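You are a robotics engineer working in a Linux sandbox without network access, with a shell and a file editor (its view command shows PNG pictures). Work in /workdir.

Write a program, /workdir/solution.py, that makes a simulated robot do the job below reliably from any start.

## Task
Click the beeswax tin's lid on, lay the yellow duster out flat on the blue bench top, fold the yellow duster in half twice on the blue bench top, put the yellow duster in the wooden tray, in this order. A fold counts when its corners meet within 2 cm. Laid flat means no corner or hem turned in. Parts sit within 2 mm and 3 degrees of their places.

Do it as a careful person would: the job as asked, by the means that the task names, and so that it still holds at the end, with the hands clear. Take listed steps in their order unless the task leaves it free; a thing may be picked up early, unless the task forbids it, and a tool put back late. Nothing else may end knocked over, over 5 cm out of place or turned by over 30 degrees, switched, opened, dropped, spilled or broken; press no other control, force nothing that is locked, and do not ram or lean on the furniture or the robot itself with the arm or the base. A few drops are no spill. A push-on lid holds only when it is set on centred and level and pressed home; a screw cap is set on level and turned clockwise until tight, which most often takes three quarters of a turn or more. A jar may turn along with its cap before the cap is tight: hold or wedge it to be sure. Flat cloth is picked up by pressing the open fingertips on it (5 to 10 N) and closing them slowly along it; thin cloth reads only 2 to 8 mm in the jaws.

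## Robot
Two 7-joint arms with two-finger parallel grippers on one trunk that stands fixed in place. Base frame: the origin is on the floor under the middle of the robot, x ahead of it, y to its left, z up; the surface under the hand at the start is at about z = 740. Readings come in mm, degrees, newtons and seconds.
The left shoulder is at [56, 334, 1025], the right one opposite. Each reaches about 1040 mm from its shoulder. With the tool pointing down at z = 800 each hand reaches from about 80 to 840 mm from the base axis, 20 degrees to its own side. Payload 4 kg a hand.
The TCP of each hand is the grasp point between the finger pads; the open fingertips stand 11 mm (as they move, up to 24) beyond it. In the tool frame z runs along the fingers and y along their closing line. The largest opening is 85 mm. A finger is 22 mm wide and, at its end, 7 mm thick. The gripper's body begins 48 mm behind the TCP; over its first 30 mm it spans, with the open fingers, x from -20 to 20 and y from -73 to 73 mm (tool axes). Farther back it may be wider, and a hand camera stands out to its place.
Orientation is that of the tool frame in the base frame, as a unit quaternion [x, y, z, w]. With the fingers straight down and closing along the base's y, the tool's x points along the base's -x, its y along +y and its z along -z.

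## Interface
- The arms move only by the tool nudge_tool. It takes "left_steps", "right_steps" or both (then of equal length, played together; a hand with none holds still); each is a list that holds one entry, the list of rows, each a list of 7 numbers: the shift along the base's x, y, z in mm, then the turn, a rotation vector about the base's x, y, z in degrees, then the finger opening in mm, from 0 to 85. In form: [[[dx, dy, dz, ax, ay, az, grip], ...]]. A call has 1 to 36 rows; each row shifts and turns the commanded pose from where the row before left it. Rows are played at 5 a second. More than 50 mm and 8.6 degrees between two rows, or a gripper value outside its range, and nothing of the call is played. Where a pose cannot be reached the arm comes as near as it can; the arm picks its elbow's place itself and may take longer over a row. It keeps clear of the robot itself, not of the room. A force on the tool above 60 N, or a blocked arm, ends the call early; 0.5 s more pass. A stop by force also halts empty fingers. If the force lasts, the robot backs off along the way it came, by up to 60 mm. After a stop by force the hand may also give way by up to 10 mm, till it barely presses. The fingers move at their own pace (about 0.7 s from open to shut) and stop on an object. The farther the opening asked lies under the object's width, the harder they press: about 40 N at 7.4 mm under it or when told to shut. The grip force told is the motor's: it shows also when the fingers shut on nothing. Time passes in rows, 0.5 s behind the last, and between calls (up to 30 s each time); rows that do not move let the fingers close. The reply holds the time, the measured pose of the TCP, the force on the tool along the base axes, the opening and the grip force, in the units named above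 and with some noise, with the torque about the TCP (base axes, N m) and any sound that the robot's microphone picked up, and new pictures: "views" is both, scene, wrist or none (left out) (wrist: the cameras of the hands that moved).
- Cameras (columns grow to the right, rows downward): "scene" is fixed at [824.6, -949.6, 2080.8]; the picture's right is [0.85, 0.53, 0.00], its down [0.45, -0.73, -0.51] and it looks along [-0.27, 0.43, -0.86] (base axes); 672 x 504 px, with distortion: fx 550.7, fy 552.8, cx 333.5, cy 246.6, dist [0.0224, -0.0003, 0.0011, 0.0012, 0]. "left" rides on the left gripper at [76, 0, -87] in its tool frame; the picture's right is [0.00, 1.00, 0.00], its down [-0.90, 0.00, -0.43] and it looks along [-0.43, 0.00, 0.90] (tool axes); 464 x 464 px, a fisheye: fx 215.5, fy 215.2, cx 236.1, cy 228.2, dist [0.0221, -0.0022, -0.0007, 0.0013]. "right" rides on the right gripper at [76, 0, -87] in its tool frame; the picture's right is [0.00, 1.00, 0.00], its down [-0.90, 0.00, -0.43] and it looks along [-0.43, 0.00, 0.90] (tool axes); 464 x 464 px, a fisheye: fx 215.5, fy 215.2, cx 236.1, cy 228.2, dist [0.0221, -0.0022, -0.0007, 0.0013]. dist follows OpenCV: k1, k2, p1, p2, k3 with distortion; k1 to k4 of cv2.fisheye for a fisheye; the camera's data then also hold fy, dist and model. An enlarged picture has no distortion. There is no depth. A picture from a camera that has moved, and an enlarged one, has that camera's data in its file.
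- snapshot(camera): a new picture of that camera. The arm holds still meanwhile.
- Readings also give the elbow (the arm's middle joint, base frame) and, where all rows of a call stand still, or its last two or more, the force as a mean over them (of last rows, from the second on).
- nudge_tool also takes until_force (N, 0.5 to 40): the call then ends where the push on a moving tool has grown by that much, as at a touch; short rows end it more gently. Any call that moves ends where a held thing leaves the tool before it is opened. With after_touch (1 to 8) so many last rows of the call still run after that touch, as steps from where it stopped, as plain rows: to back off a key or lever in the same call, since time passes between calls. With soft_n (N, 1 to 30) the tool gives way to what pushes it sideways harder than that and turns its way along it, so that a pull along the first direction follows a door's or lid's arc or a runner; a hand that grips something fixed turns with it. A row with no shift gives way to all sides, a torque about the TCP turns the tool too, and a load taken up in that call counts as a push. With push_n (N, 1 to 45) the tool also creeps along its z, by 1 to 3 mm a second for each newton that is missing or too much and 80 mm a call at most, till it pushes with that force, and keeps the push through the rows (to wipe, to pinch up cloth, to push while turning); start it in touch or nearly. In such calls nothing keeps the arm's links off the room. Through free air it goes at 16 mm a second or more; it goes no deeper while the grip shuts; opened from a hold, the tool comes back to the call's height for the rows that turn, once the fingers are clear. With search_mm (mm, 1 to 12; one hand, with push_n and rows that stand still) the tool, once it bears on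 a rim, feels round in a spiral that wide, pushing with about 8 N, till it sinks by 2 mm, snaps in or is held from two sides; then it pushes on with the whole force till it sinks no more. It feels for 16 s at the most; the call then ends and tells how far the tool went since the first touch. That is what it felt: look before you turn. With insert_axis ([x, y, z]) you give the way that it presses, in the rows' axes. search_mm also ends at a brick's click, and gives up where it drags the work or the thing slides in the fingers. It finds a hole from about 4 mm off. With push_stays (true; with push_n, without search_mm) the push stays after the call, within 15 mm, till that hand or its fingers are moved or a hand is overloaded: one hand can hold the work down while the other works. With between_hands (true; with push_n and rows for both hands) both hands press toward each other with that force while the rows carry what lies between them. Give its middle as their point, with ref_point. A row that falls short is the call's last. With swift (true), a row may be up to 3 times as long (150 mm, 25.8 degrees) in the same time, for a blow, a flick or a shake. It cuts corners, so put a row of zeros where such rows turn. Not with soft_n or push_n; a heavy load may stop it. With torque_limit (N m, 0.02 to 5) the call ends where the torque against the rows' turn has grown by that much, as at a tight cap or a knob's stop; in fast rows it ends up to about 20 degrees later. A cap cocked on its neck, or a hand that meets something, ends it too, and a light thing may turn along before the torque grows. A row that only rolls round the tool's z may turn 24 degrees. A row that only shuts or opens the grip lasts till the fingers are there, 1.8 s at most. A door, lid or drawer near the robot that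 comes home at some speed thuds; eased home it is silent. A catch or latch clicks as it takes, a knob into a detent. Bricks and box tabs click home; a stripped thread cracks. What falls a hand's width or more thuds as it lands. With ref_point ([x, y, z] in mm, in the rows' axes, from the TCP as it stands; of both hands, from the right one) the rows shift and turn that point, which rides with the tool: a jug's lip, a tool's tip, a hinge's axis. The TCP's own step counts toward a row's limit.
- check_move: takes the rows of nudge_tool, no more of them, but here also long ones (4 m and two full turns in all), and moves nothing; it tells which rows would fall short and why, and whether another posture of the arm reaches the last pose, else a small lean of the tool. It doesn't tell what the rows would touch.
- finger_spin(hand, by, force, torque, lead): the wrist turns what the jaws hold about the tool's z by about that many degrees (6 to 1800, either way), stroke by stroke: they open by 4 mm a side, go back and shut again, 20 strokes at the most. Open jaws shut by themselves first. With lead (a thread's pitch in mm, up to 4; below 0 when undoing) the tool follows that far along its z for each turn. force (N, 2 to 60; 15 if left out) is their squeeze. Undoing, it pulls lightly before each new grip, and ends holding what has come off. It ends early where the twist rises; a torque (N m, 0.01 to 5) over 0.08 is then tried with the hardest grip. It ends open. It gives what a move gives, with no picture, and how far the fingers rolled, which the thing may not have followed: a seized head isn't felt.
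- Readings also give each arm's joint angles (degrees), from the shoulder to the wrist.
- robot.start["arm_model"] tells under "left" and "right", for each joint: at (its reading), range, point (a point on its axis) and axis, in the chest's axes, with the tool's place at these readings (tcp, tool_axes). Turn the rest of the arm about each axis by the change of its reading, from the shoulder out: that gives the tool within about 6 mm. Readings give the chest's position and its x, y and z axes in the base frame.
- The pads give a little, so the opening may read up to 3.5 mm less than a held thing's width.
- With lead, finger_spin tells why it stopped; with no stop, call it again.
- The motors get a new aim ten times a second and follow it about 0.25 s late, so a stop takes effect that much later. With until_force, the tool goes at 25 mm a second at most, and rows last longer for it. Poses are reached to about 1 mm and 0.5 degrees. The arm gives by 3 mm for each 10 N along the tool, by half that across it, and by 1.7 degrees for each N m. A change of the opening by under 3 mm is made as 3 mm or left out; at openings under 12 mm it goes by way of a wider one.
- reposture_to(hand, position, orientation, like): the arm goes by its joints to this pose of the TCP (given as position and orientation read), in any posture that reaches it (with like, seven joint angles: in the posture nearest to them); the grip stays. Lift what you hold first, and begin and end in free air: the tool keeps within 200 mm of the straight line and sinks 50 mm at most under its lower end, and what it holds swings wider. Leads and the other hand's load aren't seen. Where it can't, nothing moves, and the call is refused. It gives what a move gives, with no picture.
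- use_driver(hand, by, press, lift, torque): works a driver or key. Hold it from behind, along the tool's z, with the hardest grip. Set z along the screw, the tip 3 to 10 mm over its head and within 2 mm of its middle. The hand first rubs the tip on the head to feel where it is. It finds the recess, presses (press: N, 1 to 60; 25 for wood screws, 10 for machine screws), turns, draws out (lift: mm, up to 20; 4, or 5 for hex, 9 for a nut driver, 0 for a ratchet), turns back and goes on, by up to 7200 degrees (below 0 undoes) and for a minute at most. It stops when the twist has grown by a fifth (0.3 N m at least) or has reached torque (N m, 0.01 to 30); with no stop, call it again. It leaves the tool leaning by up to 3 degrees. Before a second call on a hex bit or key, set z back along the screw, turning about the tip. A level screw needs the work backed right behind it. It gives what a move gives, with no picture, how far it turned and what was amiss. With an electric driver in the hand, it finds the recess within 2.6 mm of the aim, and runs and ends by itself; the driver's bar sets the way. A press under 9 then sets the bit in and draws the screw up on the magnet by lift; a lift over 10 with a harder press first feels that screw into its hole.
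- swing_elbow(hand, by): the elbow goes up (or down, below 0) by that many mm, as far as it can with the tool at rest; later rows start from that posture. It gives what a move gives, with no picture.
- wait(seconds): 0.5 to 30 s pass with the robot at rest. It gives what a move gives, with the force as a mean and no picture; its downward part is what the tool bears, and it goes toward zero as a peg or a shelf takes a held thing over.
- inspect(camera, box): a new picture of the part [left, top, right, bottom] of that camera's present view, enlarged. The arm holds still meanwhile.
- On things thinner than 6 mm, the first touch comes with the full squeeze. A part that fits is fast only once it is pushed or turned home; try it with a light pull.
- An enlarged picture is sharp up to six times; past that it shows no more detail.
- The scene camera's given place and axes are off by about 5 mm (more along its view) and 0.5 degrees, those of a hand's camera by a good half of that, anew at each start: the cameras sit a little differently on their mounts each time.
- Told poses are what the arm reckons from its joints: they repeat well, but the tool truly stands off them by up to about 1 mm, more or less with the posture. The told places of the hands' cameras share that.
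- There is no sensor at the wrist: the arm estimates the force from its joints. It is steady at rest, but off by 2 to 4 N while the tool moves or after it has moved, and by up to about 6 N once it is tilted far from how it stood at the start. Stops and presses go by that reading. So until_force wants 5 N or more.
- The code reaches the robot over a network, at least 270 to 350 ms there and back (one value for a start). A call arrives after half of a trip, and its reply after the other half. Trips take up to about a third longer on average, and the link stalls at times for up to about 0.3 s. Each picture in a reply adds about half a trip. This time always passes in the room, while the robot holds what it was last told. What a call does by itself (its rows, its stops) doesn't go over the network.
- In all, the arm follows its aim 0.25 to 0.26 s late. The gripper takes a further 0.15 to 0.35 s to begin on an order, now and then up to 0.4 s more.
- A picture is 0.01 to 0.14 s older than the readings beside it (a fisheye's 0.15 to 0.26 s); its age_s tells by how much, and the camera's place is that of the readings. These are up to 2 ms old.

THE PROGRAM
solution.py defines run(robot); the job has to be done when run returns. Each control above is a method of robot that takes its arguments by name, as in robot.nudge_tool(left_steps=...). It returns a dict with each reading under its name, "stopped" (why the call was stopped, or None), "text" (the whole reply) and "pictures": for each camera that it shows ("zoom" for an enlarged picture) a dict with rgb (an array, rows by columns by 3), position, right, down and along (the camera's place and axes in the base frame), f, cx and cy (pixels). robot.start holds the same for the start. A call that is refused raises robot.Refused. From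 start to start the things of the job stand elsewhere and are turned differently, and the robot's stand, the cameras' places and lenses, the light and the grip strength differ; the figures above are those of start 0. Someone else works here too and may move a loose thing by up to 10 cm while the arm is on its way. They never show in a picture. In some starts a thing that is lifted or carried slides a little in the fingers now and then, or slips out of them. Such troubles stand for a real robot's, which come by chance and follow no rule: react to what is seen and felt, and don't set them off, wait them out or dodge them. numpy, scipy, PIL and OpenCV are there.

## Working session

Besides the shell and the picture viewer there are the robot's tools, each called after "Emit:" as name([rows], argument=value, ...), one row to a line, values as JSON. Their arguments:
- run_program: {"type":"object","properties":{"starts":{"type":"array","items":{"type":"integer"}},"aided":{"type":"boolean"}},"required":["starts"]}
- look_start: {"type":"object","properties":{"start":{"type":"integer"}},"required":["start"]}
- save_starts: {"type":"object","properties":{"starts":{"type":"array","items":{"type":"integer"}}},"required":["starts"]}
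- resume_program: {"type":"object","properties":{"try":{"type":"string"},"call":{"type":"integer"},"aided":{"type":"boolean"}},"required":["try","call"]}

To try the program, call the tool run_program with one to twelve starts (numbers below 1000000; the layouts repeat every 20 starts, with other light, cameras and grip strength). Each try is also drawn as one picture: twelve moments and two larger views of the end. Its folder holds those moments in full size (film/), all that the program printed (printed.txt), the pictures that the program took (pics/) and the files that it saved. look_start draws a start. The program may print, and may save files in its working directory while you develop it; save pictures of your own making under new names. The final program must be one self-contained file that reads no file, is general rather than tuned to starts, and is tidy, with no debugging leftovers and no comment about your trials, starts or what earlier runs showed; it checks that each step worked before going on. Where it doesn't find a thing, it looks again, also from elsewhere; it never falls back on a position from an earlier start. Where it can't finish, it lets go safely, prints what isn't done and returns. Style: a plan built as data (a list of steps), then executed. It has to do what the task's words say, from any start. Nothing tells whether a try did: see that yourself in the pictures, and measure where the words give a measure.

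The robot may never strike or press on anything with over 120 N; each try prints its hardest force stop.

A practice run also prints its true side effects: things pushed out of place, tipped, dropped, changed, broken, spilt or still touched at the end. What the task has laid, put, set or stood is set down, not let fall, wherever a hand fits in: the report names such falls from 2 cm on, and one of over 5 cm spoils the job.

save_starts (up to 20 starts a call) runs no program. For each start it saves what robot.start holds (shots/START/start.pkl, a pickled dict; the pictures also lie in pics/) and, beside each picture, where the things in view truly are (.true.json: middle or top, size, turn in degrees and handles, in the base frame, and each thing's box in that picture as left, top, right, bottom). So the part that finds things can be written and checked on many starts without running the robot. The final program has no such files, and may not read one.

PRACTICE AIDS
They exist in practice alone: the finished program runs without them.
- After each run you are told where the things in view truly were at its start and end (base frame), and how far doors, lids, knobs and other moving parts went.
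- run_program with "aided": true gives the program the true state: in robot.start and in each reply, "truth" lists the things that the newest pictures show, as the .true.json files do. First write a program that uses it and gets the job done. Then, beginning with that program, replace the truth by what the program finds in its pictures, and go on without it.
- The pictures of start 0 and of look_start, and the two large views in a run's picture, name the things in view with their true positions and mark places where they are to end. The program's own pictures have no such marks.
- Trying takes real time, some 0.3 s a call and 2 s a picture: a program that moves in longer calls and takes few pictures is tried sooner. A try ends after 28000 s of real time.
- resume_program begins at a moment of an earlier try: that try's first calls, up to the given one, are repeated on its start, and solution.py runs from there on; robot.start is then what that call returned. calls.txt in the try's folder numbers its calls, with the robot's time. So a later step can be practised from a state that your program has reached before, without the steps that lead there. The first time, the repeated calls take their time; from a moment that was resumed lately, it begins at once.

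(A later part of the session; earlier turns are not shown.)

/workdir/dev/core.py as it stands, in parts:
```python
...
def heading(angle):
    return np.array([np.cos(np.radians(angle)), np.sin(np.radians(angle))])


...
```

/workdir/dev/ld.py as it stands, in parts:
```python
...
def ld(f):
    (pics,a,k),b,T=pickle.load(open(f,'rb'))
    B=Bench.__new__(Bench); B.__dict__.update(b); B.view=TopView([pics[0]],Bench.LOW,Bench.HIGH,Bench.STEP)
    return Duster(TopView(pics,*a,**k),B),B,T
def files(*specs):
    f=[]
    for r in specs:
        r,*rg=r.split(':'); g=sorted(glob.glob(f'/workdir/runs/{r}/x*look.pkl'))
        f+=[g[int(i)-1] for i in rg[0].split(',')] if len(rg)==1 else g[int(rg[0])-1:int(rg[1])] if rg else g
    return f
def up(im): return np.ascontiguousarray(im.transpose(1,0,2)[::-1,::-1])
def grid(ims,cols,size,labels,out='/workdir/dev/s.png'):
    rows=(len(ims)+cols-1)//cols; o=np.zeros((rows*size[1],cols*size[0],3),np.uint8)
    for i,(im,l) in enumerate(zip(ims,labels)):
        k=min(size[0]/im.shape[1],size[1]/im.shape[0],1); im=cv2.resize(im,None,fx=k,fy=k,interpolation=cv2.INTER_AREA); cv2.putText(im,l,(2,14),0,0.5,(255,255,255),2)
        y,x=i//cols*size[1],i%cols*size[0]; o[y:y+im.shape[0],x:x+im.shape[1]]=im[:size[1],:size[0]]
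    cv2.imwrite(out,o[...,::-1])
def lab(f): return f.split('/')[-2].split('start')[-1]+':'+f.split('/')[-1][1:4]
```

```bash
cd /workdir/dev; python3 sm.py '042_start18' '042_start19' | cut -c1-170 | tail -44; ls old old2; ls ../runs/042_start13 | head -60
```

```text
 9 #194 t378 A0.94 h1.00 000 fl[] s334,299,333,297 | o0.89 [332,301,336,299,451,447] => hem289 tn-0 g2.4/32 2.4/32
10 #211 t412 A1.01 h1.00 000 fl[] s333,308,337,331 | o0.97 [336,311,335,334,463,468] => hem289 tn3 g2.4/32 2.4/32
11 #229 t450 A0.93 h1.00 000 fl[] s331,296,334,296 | o0.89 [334,297,335,297,450,445] => hem289 tn-0 g2.4/32 2.4/32
12 #246 t485 A0.95 h0.98 000 fl[] s332,302,334,299 | o0.91 [335,303,331,301,455,443] => hem289 tn-6 g2.4/32 2.4/32
13 #267 t527 A0.93 h1.00 000 fl[] s335,294,333,293 | o0.91 [333,296,336,296,447,446] => hem289 tn0 g2.4/32 2.4/32
14 #284 t562 A1.01 h0.99 000 fl[] s334,312,334,333 | o0.97 [336,315,335,335,465,469] => hem289 tn2 g2.4/31 2.8/11
15 #302 t599 A0.93 h1.00 000 fl[] s334,295,334,298 | o0.9 [334,297,335,300,449,448] => hem265 tn1 g2.4/32 2.4/32
16 #323 t642 A0.94 h1.00 000 fl[] s334,300,334,292 | o0.9 [336,302,336,296,446,454] => hem289 tn-1 g2.8/12 2.8/13
17 #338 t673 A0.95 h1.00 000 fl[] s331,300,337,304 | o0.91 [337,300,332,307,454,450] => hem285 tn-3 g9.4/27 3.1/32
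18 #354 t705 A0.76 h0.62 000 fl[] s319,267,335,245 | o0.73 [336,237,317,216,399,396] => hem133 tn88 g3.8/32 3.5/10
19 #371 t740 A0.81 h0.66 000 fl[] s267,331,276,301 | o0.77 [269,264,333,252,398,392] => hem209 tn-2 g2.4/32 2.8/12
20 #388 t776 A0.85 h0.75 000 fl[] s298,318,292,284 | o0.83 [274,259,320,265,407,383] => hem225 tn-0 g2.4/13 2.4/32
21 #406 t810 A0.84 h0.75 000 fl[] s283,323,291,330 | o0.82 [318,258,323,271,423,408] => hem221 tn-6 g2.4/10 2.4/31
22 #425 t847 A1.00 h1.00 000 fl[] s330,304,325,333 | o0.96 [330,326,306,330,447,466] => hem289 tn-94 g2.4/32 3.5/10
23 #443 t891 A1.01 h1.00 100 fl[] s333,326,326,324 | o0.96 [324,328,332,324,456,469] => two^ tn2 g2.8/32 2.8/32
24 #467 t931 A0.52 h0.69 010 fl[14] s330,167,327,161 | o0.5 [335,24,332,13,320,347] SLANT => tip^ tn-89 g6.3/16
25 #485 t969 A0.27 h0.56 000 fl[23] s181,157,158,139 | o0.26 [8,49,23,19,42,26]
===== 042_start19
 1 #48 t72 A0.23 h0.35 000 fl[50,23] s168,173,125,150 | o0.21 [124,154,64,76,84,179] => tip tn-25 g5.1/18
 2 #66 t107 A0.35 h0.61 000 fl[21,19,18,11] s305,140,294,69 | o0.34 [94,287,167,197,316,220] => hem197 tn39 g5.1/12 4.5/44
 3 #84 t141 A0.53 h0.79 000 fl[12] s321,207,328,119 | o0.52 [191,280,134,329,364,322] => hem293 tn-12 g2.6/44 2.6/44
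 4 #101 t173 A1.05 h1.00 100 fl[] s336,333,335,320 | o0.99 [334,332,318,335,471,462] => two^ tn3 g2.6/43 2.6/44
 5 #126 t215 A0.53 h0.69 010 fl[14] s338,167,334,162 | o0.52 [10,332,16,335,342,325] SLANT => tip^ tn-89 g2.9/42
 6 #146 t254 A0.28 h0.54 000 fl[25] s155,166,158,194 | o0.26 [28,38,39,6,43,30] => hem129 tn-83 g3.5/44 8.0/35
 7 #161 t288 A0.23 h0.47 000 fl[23,14] s157,146,186,114 | o0.22 [35,169,180,17,195,32] => tip tn79 g6.7/38
 8 #176 t324 A0.23 h0.48 000 fl[19] s163,129,177,121 | o0.21 [29,151,146,11,156,33] => tip tn-17 g5.8/38
 9 #193 t360 A0.25 h0.49 000 fl[18] s172,135,179,125 | o0.24 [53,142,128,8,135,51] => tip tn11 g6.7/20
10 #208 t391 A0.25 h0.49 000 fl[17] s180,133,179,118 | o0.24 [51,124,110,15,121,61] => tip tn4 g6.7/30
11 #223 t422 A0.25 h0.49 000 fl[19] s171,135,174,122 | o0.24 [44,136,125,29,139,67] => tip tn0 g6.7/38
12 #238 t456 A0.27 h0.58 000 fl[18,13] s166,160,156,125 | o0.25 [49,173,190,5,188,45] => tip tn16 g8.0/39
13 #253 t488 A0.26 h0.51 000 fl[21] s111,162,174,134 | o0.24 [54,172,190,15,179,49] => tip tn11 g6.4/24
14 #268 t518 A0.25 h0.51 000 fl[27,15] s177,110,168,122 | o0.24 [47,132,144,11,154,42] => tip tn-58 g4.8/19
15 #283 t548 A0.33 h0.51 000 fl[] s256,146,194,134 | o0.31 [46,273,275,17,292,35] => tip tn7 g1.9/44
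16 #301 t579 A0.51 h0.39 000 fl[56] s320,26,408,211 | o0.48 [121,278,305,154,395,129] => hem177 tn37 g3.2/43 2.9/44
17 #320 t614 A0.39 h0.52 000 fl[34] s224,261,298,138 | o0.37 [140,294,245,190,351,249] => hem153 tn29 g3.8/15 2.6/44
18 #337 t646 A0.53 h0.48 000 fl[13] s258,316,232,218 | o0.51 [201,187,313,231,382,232] => tip^ tn-65 g2.6/44
19 #355 t683 A0.38 h0.46 000 fl[58,42,29,29,23,13] s366,96,423,54 | o0.37 [184,204,263,164,387,95] => tip tn-30 g3.5/11
20 #371 t716 A0.43 h0.68 000 fl[29] s429,34,431,29 | o0.42 [239,200,226,252,439,91] => tip tn15 g5.8/17
21 #387 t748 A0.41 h0.60 000 fl[] s369,57,314,120 | o0.39 [220,135,154,228,332,32] => tip^ tn-20 g2.9/44
22 #405 t782 A0.32 h0.63 000 fl[51,43,41,38,16] s303,161,281,68 | o0.31 [283,107,102,247,323,45] => tip tn-4 g6.7/13
23 #423 t817 A0.34 h0.67 000 fl[44,40,26,14] s321,190,376,14 | o0.33 [315,189,180,260,373,62] => tip tn-17 g4.5/13
24 #439 t853 A0.37 h0.55 000 fl[43,36] s391,39,418,77 | o0.37 [192,254,225,269,443,101] => tip tn7 g2.6/44
25 #457 t890 A0.41 h0.57 000 fl[37,30] s346,44,266,144 | o0.39 [26,304,298,42,298,27] => tip tn24 g1.9/44
26 #475 t927 A0.45 h0.61 000 fl[42,29] s323,29,368,166 | o0.43 [115,321,305,79,351,47]
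old:
act.py
core.py
dbg.py
draw.py
see.py

old2:
act.py
dbg.py
e1.py
e10.py
e11.py
e12.py
e13.py
e14.py
e15.py
e16.py
e17.py
e2.py
e3.py
e4.py
e5.py
e6.py
e7.py
e8.py
e9.py
job_034.py
plan_034.py
t1.py
t2.py
x6.py
xf.py
xg.py
xl2.py
xlib.py
xr.py
calls.txt
film
film.png
log.txt
pics
printed.txt
solution.py
x001_look.pkl
x001_look.png
x002_look.pkl
x002_look.png
x003_look.pkl
x003_look.png
x004_look.pkl
x004_look.png
x005_look.pkl
x005_look.png
x005_s01_pinch.jpg
x005_s02_way4.jpg
x005_s03_way9.jpg
x005_s04_end.jpg
x006_look.pkl
x006_look.png
x006_s05_pinch.jpg
x006_s06_way4.jpg
x006_s07_way9.jpg
x006_s08_end.jpg
x007_look.pkl
x007_look.png
x008_look.pkl
x008_look.png
x009_look.pkl
x009_look.png
x010_look.pkl
x010_look.png
x011_look.pkl
x011_look.png
x012_look.pkl
x012_look.png
x013_look.pkl
x013_look.png
x013_s09_pinch.jpg
x013_s10_way4.jpg
x013_s11_way9.jpg
x013_s12_end.jpg
x014_look.pkl
x014_look.png
x014_s13_pinch.jpg
x014_s14_way4.jpg
x014_s15_way9.jpg
x014_s16_end.jpg
x015_look.pkl
x015_look.png
x015_s17_pinch.jpg
x015_s18_part.jpg
x015_s19_way4.jpg
x015_s20_way6.jpg
x015_s21_end.jpg
```

```bash
cd /workdir/dev; cat old2/e8.py; grep -n "stretch" -A22 old2/act.py | head -120; for s in ../runs/012_start*; do echo $s; grep -iE "stretch|open|stopped" $s/log.txt | cut -c1-200 | head -14; done 2>/dev/null | head -90
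```

```text
def run(robot):
    J=Job(robot); J.survey()
    for i in range(4):
        try:
            if J.spread(): print('flat after',i); break
        except Setback as e: log('SETBACK',e); print(i,e)
    else: note_duster(J.look())
../runs/012_start0
../runs/012_start1
../runs/012_start2
../runs/012_start3
../runs/012_start4
../runs/012_start5
../runs/012_start6
../runs/012_start7
```

```bash
cd /workdir/dev; ls ../runs/012_start0; grep -n "def spread" -A75 ../runs/012_start0/solution.py; grep -n "def stretch" -A22 ../runs/012_start0/solution.py;  cat ../runs/012_start0/printed.txt | cut -c1-200 | head -60
```

```text
calls.txt
film
film.png
log.txt
pics
printed.txt
solution.py
x001_look.pkl
x001_look.png
x002_look.pkl
x002_look.png
x003_look.pkl
x003_look.png
x004_look.pkl
x004_look.png
x005_look.pkl
x005_look.png
634:    def spread(self):
635-        """One move towards a flat duster; true if it lies flat already."""
636-        duster = self.look()
637-        note_duster(duster)
638-        if duster.lies_flat():
639-            return True
640-        options = itertools.chain(hem_carries(duster, self.bench), tip_carries(duster, self.bench, self.spent))
641-        carry = next(filter(self.can_do, itertools.islice(options, 12)), None)
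642-        if carry is None:
643-            raise Setback("no part of the duster can be taken")
644-        note_carry(duster, carry)
645-        self.inner = {hand: np.sign(across(heading(carry.poses[hand].yaw)) @ bite.way) for hand, bite in carry.bites.items()}
646-        self.spent += [bite.point for bite in carry.bites.values()]
647-        self.pinch(carry.bites, carry.poses)
648-        self.follow(carry.paths)
649-        self.let_go(carry.bites)
650-        path = next(iter(carry.paths.values()))
651-        self.spent = [path[-1].tip[:2] for path in carry.paths.values()]
652-        self.duster_at = np.mean(self.spent, axis=0) + unit(path[-2].tip[:2] - path[-1].tip[:2]) * 150
653-        return False
654-
655-
656-def draw(D,marks=()):
657-    v=D.view; im=v.rgb.copy(); px=lambda p:tuple(int(a) for a in np.round((np.asarray(p)[:2]-v.low)/v.step))
658-    im[D.inner_hem]=(255,0,255)
659-    for p,h in zip(D.outline,D.hemmed): cv2.circle(im,px(p),1,(0,255,0) if h else (0,0,255),-1)
660-    for r in D.hems(140):
661-        a,b=r[0],r[-1]
662-        n=across(unit(b-a))*-8; cv2.line(im,px(a+n),px(b+n),(255,255,255),2)
663-    for p,i,c in D.tips(): cv2.line(im,px(p),px(p-i*20),(255,0,0) if c else (0,0,0),3)
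664-    for p,q in marks: cv2.line(im,px(p),px(q),(0,0,0),2); cv2.circle(im,px(q),5,(0,0,0),2)
665-    im=np.ascontiguousarray(im.transpose(1,0,2)[::-1,::-1])
666-    c=D.corners(); cv2.putText(im,f'{D.area/DUSTER**2:.2f} {D.hemmed.mean():.2f} {D.lies_flat()} '+' '.join(f'{a:.0f}' for a in norm(c-np.roll(c,1,0))),(5,im.shape[0]-8),0,0.7,(255,255,255),2)
667-    return im
668-
669-
670-# ======== development only
671-import os, pickle, time, inspect as _insp
672-np.set_printoptions(precision=1, suppress=True, linewidth=200)
673-LOG=open('log.txt','w'); TRUTH={}; COUNT=[0,0]; LAST={}
674-def log(*a): print(*a,file=LOG,flush=True)
675-def save(p,name):
676-    COUNT[0]+=1; n=f'x{COUNT[0]:03d}_{name}'
677-    if isinstance(p,dict): cv2.imwrite(n+'.png',p['rgb'][...,::-1]); pickle.dump((p,dict(TRUTH)),open(n+'.pkl','wb'))
678-    else: cv2.imwrite(n+'.png',p[...,::-1])
679-    log('   saved',n)
680-def corners(): return np.array(TRUTH['yellow duster']['own_corners'])
681-def cloth():
682-    t=TRUTH.get('yellow duster')
683-    if t: log('   cloth',np.array(t['own_corners']).astype(int).tolist(),t['top_z'],t['lies_open'])
684-_call=Arms.call
685-def _logged(self,control,**kw):
686-    for t in self.state.get('truth') or []: TRUTH.setdefault(t['name'],t)
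687-    who=next((f.function for f in _insp.stack(0)[1:] if f.function not in ('call','play','move','stay','can_move','<lambda>','<listcomp>','<dictcomp>')),'')
688-    rep=_call(self,control,**kw); COUNT[1]+=1; L=self.state
689-    for t in rep.get('truth') or []: TRUTH[t['name']]=t
690-    if control=='check_move': log('   check:',' | '.join(l[:200] for l in rep['text'].split('\n') if not l.startswith(('left_','right_','chest','time'))))
691-    elif control in ('snapshot','inspect'): LAST[control]=next(iter(rep['pictures'].values()))
692-    else:
693-        log(f"[{who}] t={L['time']} #{COUNT[1]} real={time.time()%10000:.0f}",*[f"{h[0]}:{L[h+'_position']} F{L[h+'_force']} g{L[h+'_finger_gap']}/{L[h+'_grip_force']}" for h in HANDS],*[np.round(L[h+'_joint angles']).astype(int) for h in HANDS])
694-        for l in rep.get('text','').split('\n'):
695-            if not l.startswith(('left_','right_','chest','time')) and l.strip() and 'allow a turn' not in l: log('     >',l[:260])
696-    return rep
697-Arms.call=_logged
698-def xsnap(A,cam,name=None):
699-    p=A.call('snapshot',camera=cam)['pictures'][cam]
700-    if name: save(p,name)
701-    return p
702-def xzoom(A,cam,pic,P,half,name):
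703-    u=project(pic,np.array(P,float)); p=A.call('inspect',camera=cam,box=[int(u[0]-half),int(max(u[1]-half,0)),int(u[0]+half),int(u[1]+half)])['pictures']['zoom']; save(p,name); return p
704-
705-def note_duster(D):
706-    cloth(); c=D.corners(); log('   SEEN area %.2f hemmed %.2f inner %d flat %s'%(D.area/DUSTER**2,D.hemmed.mean(),D.inner_hem.sum(),D.lies_flat()),norm(c-np.roll(c,1,0)),c.ravel())
707-    COUNT[0]+=1; LAST['n']=f'x{COUNT[0]:03d}_look'; pickle.dump((LAST['inspect'],dict(TRUTH),LAST['snapshot']),open(LAST['n']+'.pkl','wb'))
708-    cv2.imwrite(LAST['n']+'.png',frame(draw(D))[...,::-1])
709-def frame(im,size=560):
291:    def stretch(self, first, count):
292-        return (first + np.arange(count)) % len(self.outline)
293-
294-    def angles(self, reach):
295-        """The inner angle at each point of the outline, and the direction that halves it."""
296-        ahead, behind = (np.roll(self.outline, shift, axis=0) - self.outline for shift in (-reach, reach))
297-        ahead, behind = (np.degrees(np.arctan2(way[:, 1], way[:, 0])) for way in (ahead, behind))
298-        inner = (behind - ahead) % 360
299-        return inner, ahead + inner / 2
300-
301-    def hems(self, shortest):
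302-        """Lengths of hem on the outline that turn no corner, as lists of points, the longest first."""
303-        smooth = self.hemmed & (abs(self.angles(5)[0] - 180) < 38)
304-        start = int(np.argmin(smooth))
305-        labels, count = ndimage.label(np.roll(smooth, -start))
306-        runs = []
307-        for label in range(1, count + 1):
308-            places = np.flatnonzero(labels == label)
309-            run = self.outline[self.stretch(start + places[0] - 3, len(places) + 6)]
310-            while len(run) > 12 and bow(run) > 0.11:
311-                run = min(run[2:], run[:-2], key=bow)
312-            if norm(run[-1] - run[0]) >= shortest:
313-                runs.append(run)
solution.py:239: RuntimeWarning: overflow encountered in multiply
  return cv2.distanceTransform(mask.astype(np.uint8), cv2.DIST_L2, 5) * self.step
```

```bash
cd /workdir/dev; sed -n 395,500p ../runs/012_start0/solution.py; for s in 0 1 2 3 4 5 6 7; do echo "== $s"; grep -E "SEEN|CARRY|cloth" ../runs/012_start$s/log.txt | cut -c1-150; done | head -120
```

```text
def other(hand):
    return HANDS[1 - HANDS.index(hand)]


def parked(hand):
    tip = np.array([400.0, 480.0 * SIDE[hand], 1030.0])
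    return Pose(tip, outward(hand, tip), np.zeros(2))


def look_pose(hand, target, height):
    """A pose from which the hand's camera sees a place from above, clear of the fingers."""
    yaw = outward(hand, target)
    way = heading(yaw)
    poses = [Pose(above(target - way * (60 + height * np.tan(np.radians(lean))), height), yaw, way * lean)
             for lean in range(0, 46, 3)]
    return min(poses, key=lambda pose: overreach(hand, pose.tip, pose.lean))


def pinch_pose(hand, bite, then=0.0):
    middle = bite.middle()
    return level_pose(hand, above(middle, 2.5), yaw_for(hand, middle, bite.way, then))


def landing_pose(hand, point, yaw):
    return level_pose(hand, above(point, 5), yaw) or free_pose(hand, above(point, 8), yaw)


def lay_places(bench, travel, length, width, lead):
    """End points for a drag along `travel`, each with the cost of the strip of bench that it covers."""
    ends = np.mgrid[330:800:10, -420:421:10].reshape(2, -1).T.astype(float)
    back, side = (a.ravel() for a in np.meshgrid(np.linspace(-lead, length - lead, 13), np.linspace(-0.5, 0.5, 9)))
    way = heading(travel)
    spots = ends[:, None] - np.outer(back, way) + np.outer(side * width, across(way))
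    x, y = spots[..., 0], abs(spots[..., 1])
    cost = (np.maximum(35 - bench.clearance(spots), 0) ** 2 + 0.01 * np.maximum(y - 180, 0) ** 2
            + 0.1 * np.maximum(np.maximum(x - 740, 360 - x), 0) ** 2)
    return ends, cost.mean(axis=1)


def hem_bite(duster, bench, run, slant):
    """A bite near the first end of a length of hem, on a single layer if there is one, or None."""
    bites = []
    for index in range(min(len(run) // 3, 20)):
        along = unit(run[index + 9] - run[index + 3])
        inward = across(along) * np.sign(across(along) @ (duster.centre - run[index]))
        way = inward * np.cos(np.radians(slant)) + along * np.sin(np.radians(slant))
        bite = Bite(run[index] + 9 * inward + (9 if slant else 13) * along + way * 44, way, 44.0)
        if bench.clearance(bite.fingers()).min() > 15 and duster.view.read(duster.mask, bite.span()[1:]).all():
            layered = duster.view.read(duster.from_inner_hem, bite.span()).min() < 13
            bites.append((index + 16 * layered, bite))
    return min(bites, key=lambda entry: entry[0])[1] if bites else None


def hem_carry(bench, bites, travel):
    """Both hands hang the duster up by one hem and drag it down flat along `travel`, or None."""
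    left, right = (bites[hand].point for hand in HANDS)
    turn = wrap(90 - azimuth(left - right))
    poses = {hand: pinch_pose(hand, bites[hand], turn) for hand in HANDS}
    if abs(turn) > 100 or None in poses.values():
        return None
    ends, costs = lay_places(bench, travel, DUSTER, DUSTER, 40)
    way, origin = heading(travel), (left + right) / 2
    starts = ends[:, 0] - 390 * way[0]
    end = ends[np.argmin(costs + 1e4 * ((starts < 300) | (starts > bench.front + BENCH_DEPTH)))]
    start = end - way * 390
    route = [(origin + (start - origin) * share, share, height)
             for share, height in ((0, 60), (0.15, 230), (0.55, 360), (1, 375))]
    route += [(end - way * back, 1, height) for back, height in ((300, 270), (45, 25))]
    paths = {}
    for hand in HANDS:
        def offset(share):
            return SIDE[hand] * heading(90 - turn * (1 - share)) * (norm(left - right) / 2 - 2)
        paths[hand] = [free_pose(hand, above(middle + offset(share), height), poses[hand].yaw + turn * share)
                       for middle, share, height in route]
        paths[hand].append(landing_pose(hand, end + offset(1), poses[hand].yaw + turn))
    return Carry(bites, poses, paths)


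def hem_carries(duster, bench):
    """Ways to spread the duster from two bites on one hem, the most promising first."""
    found = []
    for run in duster.hems(170):
        for slant in (45, 0):
            pair = [hem_bite(duster, bench, points, slant) for points in (run, run[::-1])]
            if None in pair or norm(pair[0].point - pair[1].point) < 150:
                continue
            for travel, order in ((180, pair), (0, pair[::-1])):
                carry = hem_carry(bench, dict(zip(HANDS, order)), travel)
                if carry:
                    turn = abs(carry.paths["left"][-1].yaw - carry.poses["left"].yaw)
                    held = norm(pair[0].middle() - pair[1].middle()) + 0.6 * slant
                    found.append((held - 0.4 * turn, carry))
    return [carry for _, carry in sorted(found, key=lambda entry: -entry[0])]


def tip_carry(bench, hand, bite):
    """One hand hangs the duster up by one point and draws it out long on the bench, or None."""
    options = []
    for travel in range(0, 360, 15):
        ends, costs = lay_places(bench, travel, 450, 220, 30)
        starts = ends - heading(travel) * 500
        far = norm(starts - SHOULDER[hand][:2])
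        fits = ((far > 340) & (far < 850) & (norm(ends - SHOULDER[hand][:2]) < 780)
                & (starts[:, 0] > max(bench.front, 300)) & (starts[:, 0] < bench.front + BENCH_DEPTH - 20))
== 0
   cloth [[388, -55, 741], [457, -100, 750], [348, -43, 794], [301, -14, 741]] 801.0 0.21
   SEEN area 0.22 hemmed 0.51 inner 1280 flat False [171.1 174.4 120.5 145.7] [ 291.3 -162.6  456.9 -107.8  403.3    0.1  257.7    5.2]
   CARRY right bite [ 411.  -102.8] az 179 yaw 89 lean [0. 0.] -> [ 580. -220.  745.] yaw -0;
   cloth [[543, -45, 752], [575, -255, 759], [599, -65, 741], [529, 151, 744]] 788.0 0.38
   SEEN area 0.39 hemmed 0.34 inner 0 flat False [415.2  33.1 376.   63.2] [ 572.8 -262.9  602.8 -248.9  586.6  126.7  527.8  149.9]
   CARRY left bite [547.8 106.2] az -65 yaw 25 lean [0. 0.] -> [570. 180. 745.] yaw -0;
   cloth [[572, 1, 741], [565, -233, 745], [537, -14, 741], [566, 217, 741]] 790.0 0.53
   SEEN area 0.54 hemmed 0.44 inner 0 flat False [442.   30.1 389.   71.8] [ 563.8 -227.5  590.9 -214.4  619.9  173.5  560.9  214.5]
   CARRY right bite [ 572.4 -182.5] az 83 yaw -7 lean [ 0. -0.] -> [570. 180. 745.] yaw -90;
   cloth [[497, -93, 741], [529, 198, 741], [550, 0, 760], [652, -111, 741]] 791.0 0.39
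   SEEN area 0.41 hemmed 0.59 inner 0 flat False [293.3 170.2 325.5  62.8] [ 501.2  -91.2  670.  -113.5  594.   203.   531.3  200.6]
   CARRY left bite [551.3 162. ] az -101 yaw -11 lean [ 0. -0.] -> [400.  -33.2 745. ] yaw -9; right bite [545.2 -55.6] az 35 yaw -55 lean [ 0. -0.] -
   cloth [[390, -291, 741], [371, 19, 744], [673, 38, 744], [640, -264, 741]] 765.0 0.85
   SEEN area 0.88 hemmed 0.84 inner 0 flat False [309.7 266.6 334.  300.8] [ 389.1 -293.2  655.7 -296.   670.    37.8  370.    16. ]
== 1
   cloth [[470, -41, 741], [548, -124, 747], [393, -53, 784], [352, -20, 741]] 797.0 0.22
   SEEN area 0.23 hemmed 0.47 inner 992 flat False [204.1 167.3 128.9 161.2] [ 400.9 -210.7  545.6 -126.6  484.8  -13.   323.9  -21.7]
   CARRY right bite [ 498.9 -119.1] az 176 yaw -94 lean [-0. -0.] -> [590. 240. 745.] yaw 0;
   cloth [[642, 2, 753], [582, 273, 748], [648, 1, 741], [450, -95, 743]] 778.0 0.41
   SEEN area 0.43 hemmed 0.61 inner 0 flat False [393.4 236.8 261.8  69.9] [447.2 -97.9 673.2 -27.2 624.4 230.  571.2 275.4]
   CARRY left bite [561.4 231.1] az -147 yaw -57 lean [ 0. -0.] -> [690.  100.7 745. ] yaw -78; right bite [627.8  58.1] az -164 yaw 106 lean [-1.1  3
   cloth [[670, -138, 747], [703, 138, 745], [673, -144, 741], [449, -96, 746]] 772.0 0.39
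   SEEN area 0.40 hemmed 0.48 inner 0 flat False [359.4 249.3 173.5 155.4] [ 449.  -101.   685.9 -178.8  736.8  -13.   714.9  140.8]
   CARRY left bite [ 693. -122.] az 81 yaw -9 lean [17.8 -2.7] -> [690.  113.5 745. ] yaw 89; right bite [483.7 -95.2] az 89 yaw -1 lean [ 0. -0.] -> 
   cloth [[457, -176, 745], [422, 152, 741], [729, 132, 741], [707, -131, 741]] 767.0 0.82
   SEEN area 0.85 hemmed 0.24 inner 45 flat False [326.1 272.9 269.5 313.8] [ 454.1 -176.4  721.  -119.6  737.9  149.4  424.1  148.4]
   CARRY left bite [655.1 -75.4] az 116 yaw -154 lean [14.4  7. ] -> [690.  108.7 745. ] yaw -78; right bite [ 459.4 -122.9] az 100 yaw 10 lean [0. 0.
   cloth [[744, -103, 742], [411, -108, 741], [418, 224, 741], [710, 145, 741]] 775.0 0.86
   SEEN area 0.89 hemmed 0.54 inner 0 flat False [329.9 332.  269.5 293.1] [ 408.8 -106.   740.8 -103.8  704.   163.2  417.2  223.8]
== 2
   cloth [[553, -32, 741], [623, -86, 752], [476, -38, 794], [430, 15, 741]] 812.0 0.21
   SEEN area 0.22 hemmed 0.41 inner 1586 flat False [190.6 176.5 101.7 174.2] [ 473.3 -170.3  627.9  -85.2  572.3   -0.1  398.2    4.8]
   CARRY right bite [576.8 -84. ] az 170 yaw -100 lean [-0. -0.] -> [560. 180. 745.] yaw 0;
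   cloth [[565, -66, 756], [566, 212, 747], [548, -38, 741], [583, -209, 741]] 784.0 0.45
   SEEN area 0.48 hemmed 0.60 inner 214 flat False [298.2 184.9 352.4 109.5] [ 459.   -65.3  580.  -205.   636.7  142.7  556.   216.8]
   CARRY left bite [619.6 -20.2] az 152 yaw -118 lean [-0. -0.] -> [710.   -9.9 745. ] yaw -90; right bite [ 542.7 -165.3] az 147 yaw 57 lean [0. 0.] 
   cloth [[435, -136, 741], [453, 19, 741], [611, 20, 743], [702, -179, 741]] 786.0 0.54
   SEEN area 0.55 hemmed 0.66 inner 0 flat False [157.  299.7 200.8 276.6] [ 437.3 -132.4  732.4 -184.3  733.6   16.6  457.1   23.4]
   CARRY right bite [ 480.1 -110.7] az 27 yaw 117 lean [-0.  0.] -> [520. 180. 745.] yaw -0;
   cloth [[516, 213, 741], [504, -63, 741], [414, -229, 743], [465, -43, 741]] 767.0 0.4
   SEEN area 0.39 hemmed 0.38 inner 0 flat False [448.4 180.8 311.1  48.8] [ 413.1 -220.8  570.5 -131.8  553.7  178.8  520.6  214.6]
   CARRY right bite [ 438.5 -180. ] az 58 yaw 148 lean [-0.  0.] -> [520. 180. 745.] yaw 0;
   cloth [[457, -126, 741], [511, -83, 758], [500, 221, 746], [515, -94, 762]] 769.0 0.3
   SEEN area 0.30 hemmed 0.47 inner 1633 flat False [385.9 173.  338.1   3.9] [ 478.8 -168.2  635.5  -94.8  506.8  217.8  503.   217. ]
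== 3
   cloth [[459, 17, 741], [531, -26, 748], [340, 8, 783], [308, 40, 741]] 801.0 0.22
   SEEN area 0.22 hemmed 0.55 inner 777 flat False [166.5 166.7 104.9 192.5] [ 392.9 -124.1  530.7  -30.3  473.9   57.9  288.6    5.7]
   CARRY right bite [479.6 -29.1] az 170 yaw -100 lean [-0. -0.] -> [470. 190. 745.] yaw 0;
   cloth [[531, -73, 741], [450, 227, 751], [460, 26, 741], [456, -200, 741]] 775.0 0.48
   SEEN area 0.51 hemmed 0.43 inner 0 flat False [341.3 139.5 397.2  68.9] [ 369.6  -87.5  457.8 -195.6  507.4  198.5  454.8  243. ]
   CARRY right bite [ 457.3 -150. ] az 86 yaw -4 lean [ 0. -0.] -> [470. 190. 745.] yaw -83;
   cloth [[405, 6, 741], [579, -168, 747], [420, -48, 741], [432, 184, 752]] 777.0 0.53
   SEEN area 0.57 hemmed 0.49 inner 203 flat False [319.7 236.  374.5  71.6] [ 356.4  -85.6  573.  -179.4  514.   190.4  449.   220.4]
   CARRY left bite [405.4 -58.1] az 24 yaw -66 lean [ 0. -0.] -> [450.   67.2 745. ] yaw -129; right bite [ 547.1 -128.9] az 105 yaw 15 lean [0. 0.] -
   cloth [[695, -147, 741], [425, -126, 741], [465, 85, 741], [659, 131, 741]] 774.0 0.71
   SEEN area 0.73 hemmed 0.52 inner 0 flat False [240.8 289.5 287.1 283. ] [ 407.2 -127.   696.1 -144.2  686.6  142.8  405.   113.8]
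   CARRY left bite [655.9  78.1] az -167 yaw -77 lean [ 0. -0.] -> [690.   83.2 745. ] yaw -75; right bite [ 650.7 -112.2] az 154 yaw 64 lean [0. 0.] 
   cloth [[744, -137, 741], [425, -102, 753], [440, 142, 741], [701, 147, 741]] 770.0 0.81
   SEEN area 0.83 hemmed 0.28 inner 0 flat False [281.2 313.9 292.8 292.4] [ 427.  -105.9  739.5 -134.7  728.5  157.9  436.6  175.2]
== 4
   cloth [[353, -1, 741], [420, -91, 743], [278, -15, 786], [219, 17, 756]] 804.0 0.21
   SEEN area 0.22 hemmed 0.53 inner 1187 flat False [198.  161.8 121.4 149. ] [ 279.4 -166.8  422.4  -91.1  368.4   17.6  219.5   21.9]
   CARRY right bite [375.4 -81.5] az 168 yaw -102 lean [-0. -0.] -> [490. 180. 745.] yaw 0;
   cloth [[533, -21, 741], [491, 204, 741], [502, -23, 766], [408, -207, 741]] 794.0 0.41
   SEEN area 0.44 hemmed 0.53 inner 0 flat False [425.6  50.  399.5  26.5] [ 404.3 -202.3  452.  -187.5  503.2  208.7  478.   216.9]
   CARRY left bite [518.9 -42.4] az 150 yaw -120 lean [-0. -0.] -> [690.   68.9 745. ] yaw -72; right bite [ 399.  -151.1] az 112 yaw 22 lean [0. 0.] 
   cloth [[422, -86, 741], [448, 127, 746], [657, 99, 757], [683, -105, 741]] 780.0 0.63
   SEEN area 0.66 hemmed 0.73 inner 0 flat False [219.4 291.7 249.2 259.9] [ 428.6  -83.9  718.9 -112.8  705.4  136.   445.5  134.8]
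   CARRY left bite [706.3 -59.7] az 90 yaw -0 lean [14.  -0.1] -> [690. 117. 745.] yaw 95; right bite [449.6 -33.6] az 81 yaw -9 lean [ 0. -0.] -> [ 6
   cloth [[743, -155, 741], [469, -140, 751], [444, 176, 741], [666, 113, 741]] 760.0 0.84
   SEEN area 0.87 hemmed 0.22 inner 0 flat False [332.3 294.6 315.  261.3] [ 451.  -155.   745.6 -150.9  695.   160.   434.2  176.9]
   CARRY left bite [673.3 117.3] az -87 yaw 3 lean [0. 0.] -> [400.   83.7 745. ] yaw 95; right bite [482.  122.6] az -90 yaw -0 lean [ 0. -0.] -> [ 4
   cloth [[680, 153, 741], [653, -145, 741], [341, -175, 741], [422, 128, 747]] 769.0 0.9
   SEEN area 0.94 hemmed 0.76 inner 0 flat False [329.5 329.7 306.  289.5] [ 347.4 -173.6  676.6 -155.   683.6  151.   394.   152.6]
== 5
   cloth [[438, 36, 741], [511, -43, 741], [371, 24, 782], [320, 69, 710]] 799.0 0.22
   SEEN area 0.23 hemmed 0.38 inner 1115 flat False [177.9 144.1 121.9 169.7] [ 389.3 -111.9  515.9  -43.1  462.3   66.4  294.9   38.9]
   CARRY right bite [468.4 -42.1] az -176 yaw -86 lean [ 0. -0.] -> [560. 220. 745.] yaw 0;
   cloth [[544, 13, 741], [557, 252, 742], [413, 13, 741], [679, -139, 742]] 777.0 0.48
   SEEN area 0.52 hemmed 0.61 inner 229 flat False [279.2 312.5  57.8 387.4] [ 413.7   14.3  683.4 -143.5  712.2  -93.3  549.4  258.3]
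   CARRY left bite [469.5  28.2] az 18 yaw -72 lean [ 0. -0.] -> [410.   88.3 745. ] yaw -130; right bite [639.9 -77.7] az 85 yaw -5 lean [ 0. -0.] ->
SETBACK the pinch did not take the cloth
   cloth [[549, 10, 741], [558, 250, 742], [410, 12, 741], [683, -144, 745]] 775.0 0.49
   SEEN area 0.53 hemmed 0.62 inner 256 flat False [279.6 322.6  63.4 385.7] [ 410.1   13.5  688.7 -149.3  715.1  -91.7  548.7  256.3]
   CARRY left bite [466.2  25.6] az 16 yaw -74 lean [ 0. -0.] -> [410.  105.9 745. ] yaw -133; right bite [668.  -96.5] az 111 yaw 21 lean [0. 0.] -> 
   cloth [[699, -158, 741], [653, 166, 742], [364, 159, 744], [366, -147, 743]] 764.0 0.93
   SEEN area 0.98 hemmed 0.98 inner 0 flat False [307.8 336.1 328.3 302.4] [ 365.8 -146.8  701.7 -158.8  661.2  167.   358.8  161. ]
   CARRY left bite [630.2 119.5] az -123 yaw -33 lean [ 0. -0.] -> [690.  108.1 745. ] yaw -41; right bite [ 661.6 -118.7] az 135 yaw 45 lean [0. 0.] 
   cloth [[721, -171, 741], [724, 151, 743], [395, 152, 745], [399, -174, 744]] 752.0 0.97
   SEEN area 1.04 hemmed 0.79 inner 0 flat False [326.8 323.2 324.3 336.6] [ 400.8 -172.2  724.  -170.8  729.5  153.4  392.8  154.5]
== 6
   cloth [[550, -58, 741], [607, -109, 741], [477, -41, 789], [414, 11, 741]] 796.0 0.23
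   SEEN area 0.24 hemmed 0.48 inner 1296 flat False [168.1 178.2 129.  176.1] [ 441.7 -170.2  608.5 -107.4  555.7   10.3  381.1  -13.4]
   CARRY right bite [561.  -95.4] az 162 yaw -108 lean [-0. -0.] -> [530. 190. 745.] yaw 0;
   cloth [[569, -69, 753], [547, 223, 741], [610, -26, 741], [440, -198, 741]] 770.0 0.59
   SEEN area 0.61 hemmed 0.55 inner 0 flat False [364.2 107.2 323.7 215.3] [ 387.9 -107.8  448.9 -196.   660.2   49.2  535.9  225. ]
   CARRY left bite [608.4 -52.2] az 171 yaw -99 lean [-0. -0.] -> [710.   75.1 745. ] yaw -41; right bite [ 460.7 -144.5] az 70 yaw -20 lean [ 0. -0.]
SETBACK the pinch did not take the cloth
   cloth [[567, -69, 748], [542, 228, 741], [631, -30, 741], [442, -199, 742]] 769.0 0.6
   SEEN area 0.62 hemmed 0.58 inner 0 flat False [112.1 277.5 301.2 365.9] [ 442.5 -199.4  676.1  -49.6  552.5  225.1  387.7 -101.6]
   CARRY left bite [618.7 -44.9] az 171 yaw -99 lean [-0. -0.] -> [710.   81.3 745. ] yaw -42; right bite [ 461.7 -146. ] az 70 yaw -20 lean [ 0. -0.]
SETBACK the pinch did not take the cloth
   cloth [[568, -70, 747], [540, 226, 741], [640, -32, 741], [442, -200, 742]] 770.0 0.61
   SEEN area 0.63 hemmed 0.60 inner 0 flat False [109.5 277.1 311.2 365.4] [ 442.9 -200.2  680.4  -57.4  546.9  223.7  388.1 -105.4]
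   CARRY left bite [623.9 -51.6] az 174 yaw -96 lean [-0. -0.] -> [710.   80.8 745. ] yaw -37; right bite [ 465.3 -148.1] az 67 yaw -23 lean [ 0. -0.]
   cloth [[412, -154, 741], [420, 121, 741], [690, 122, 741], [749, -151, 742]] 775.0 0.86
   SEEN area 0.90 hemmed 0.94 inner 0 flat False [278.6 337.6 303.7 297.1] [ 413.2 -152.2  750.8 -148.8  717.   153.   421.1  126.3]
== 7
   cloth [[462, -10, 741], [544, -85, 741], [397, -27, 789], [397, 20, 741]] 791.0 0.22
   SEEN area 0.23 hemmed 0.43 inner 1074 flat False [158.8 184.6 124.6 144.9] [ 386.6 -169.1  549.5  -82.3  479.6   20.9  339.8  -17.3]
   CARRY right bite [500.9 -78.2] az 170 yaw 80 lean [0. 0.] -> [ 630. -200.  745.] yaw 0;
   cloth [[615, 48, 759], [615, -236, 742], [576, 33, 741], [697, 181, 741]] 768.0 0.57
   SEEN area 0.59 hemmed 0.50 inner 0 flat False [325.1 175.5 358.6 142.5] [ 525.3  -94.6  620.6 -241.9  793.2   72.4  699.6  179.9]
   CARRY left bite [698.9 131.9] az -91 yaw -1 lean [ 0. -0.] -> [490. 190. 745.] yaw -0;
   cloth [[497, 51, 741], [561, -219, 741], [294, -31, 717], [485, 238, 741]] 770.0 0.78
   SEEN area 0.82 hemmed 0.73 inner 0 flat False [327.3 321.7 321.7 199.2] [ 305.2  -33.7  568.  -219.1  626.    97.3  486.   239.1]
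   CARRY left bite [377.4 -30.5] az 54 yaw -36 lean [ 0. -0.] -> [410.  111.3 745. ] yaw -91; right bite [ 581.4 -169.3] az 53 yaw -37 lean [ 0. -0.] 
   cloth [[686, -143, 741], [416, -139, 741], [350, 185, 741], [654, 156, 741]] 762.0 0.94
   SEEN area 0.96 hemmed 0.75 inner 0 flat False [328.9 299.7 305.6 333.1] [ 390.2 -143.2  689.8 -139.9  688.8  165.6  356.2  183.9]
```

```bash
cd /workdir/dev; cat > tv.py <<'E'
from ld import *
def show(f,marks=()):
    D,B,T=ld(f); v=D.view; im=v.rgb.copy(); px=lambda p:tuple(int(a) for a in np.round((np.asarray(p)[:2]-v.low)/v.step))
    for p,l in D.hem_corners: cv2.line(im,px(p),px(p-heading(l.mean())*20),(0,255,0),3)
    c=np.array(T['yellow duster']['own_corners'])
    for i,p in enumerate(c): cv2.circle(im,px(p),9,[(255,255,255),(0,0,0)][i%2],2)
    return up(im)
if __name__=='__main__':
    fs=files(*sys.argv[1:]); grid([show(f) for f in fs],5,(400,400),[lab(f) for f in fs])
E
python3 tv.py 042_start3:1,2,3,4,5,6,7,9,12,13,14,15,17,18,19,20,21,23,24,25
```

```text
(no output)
```

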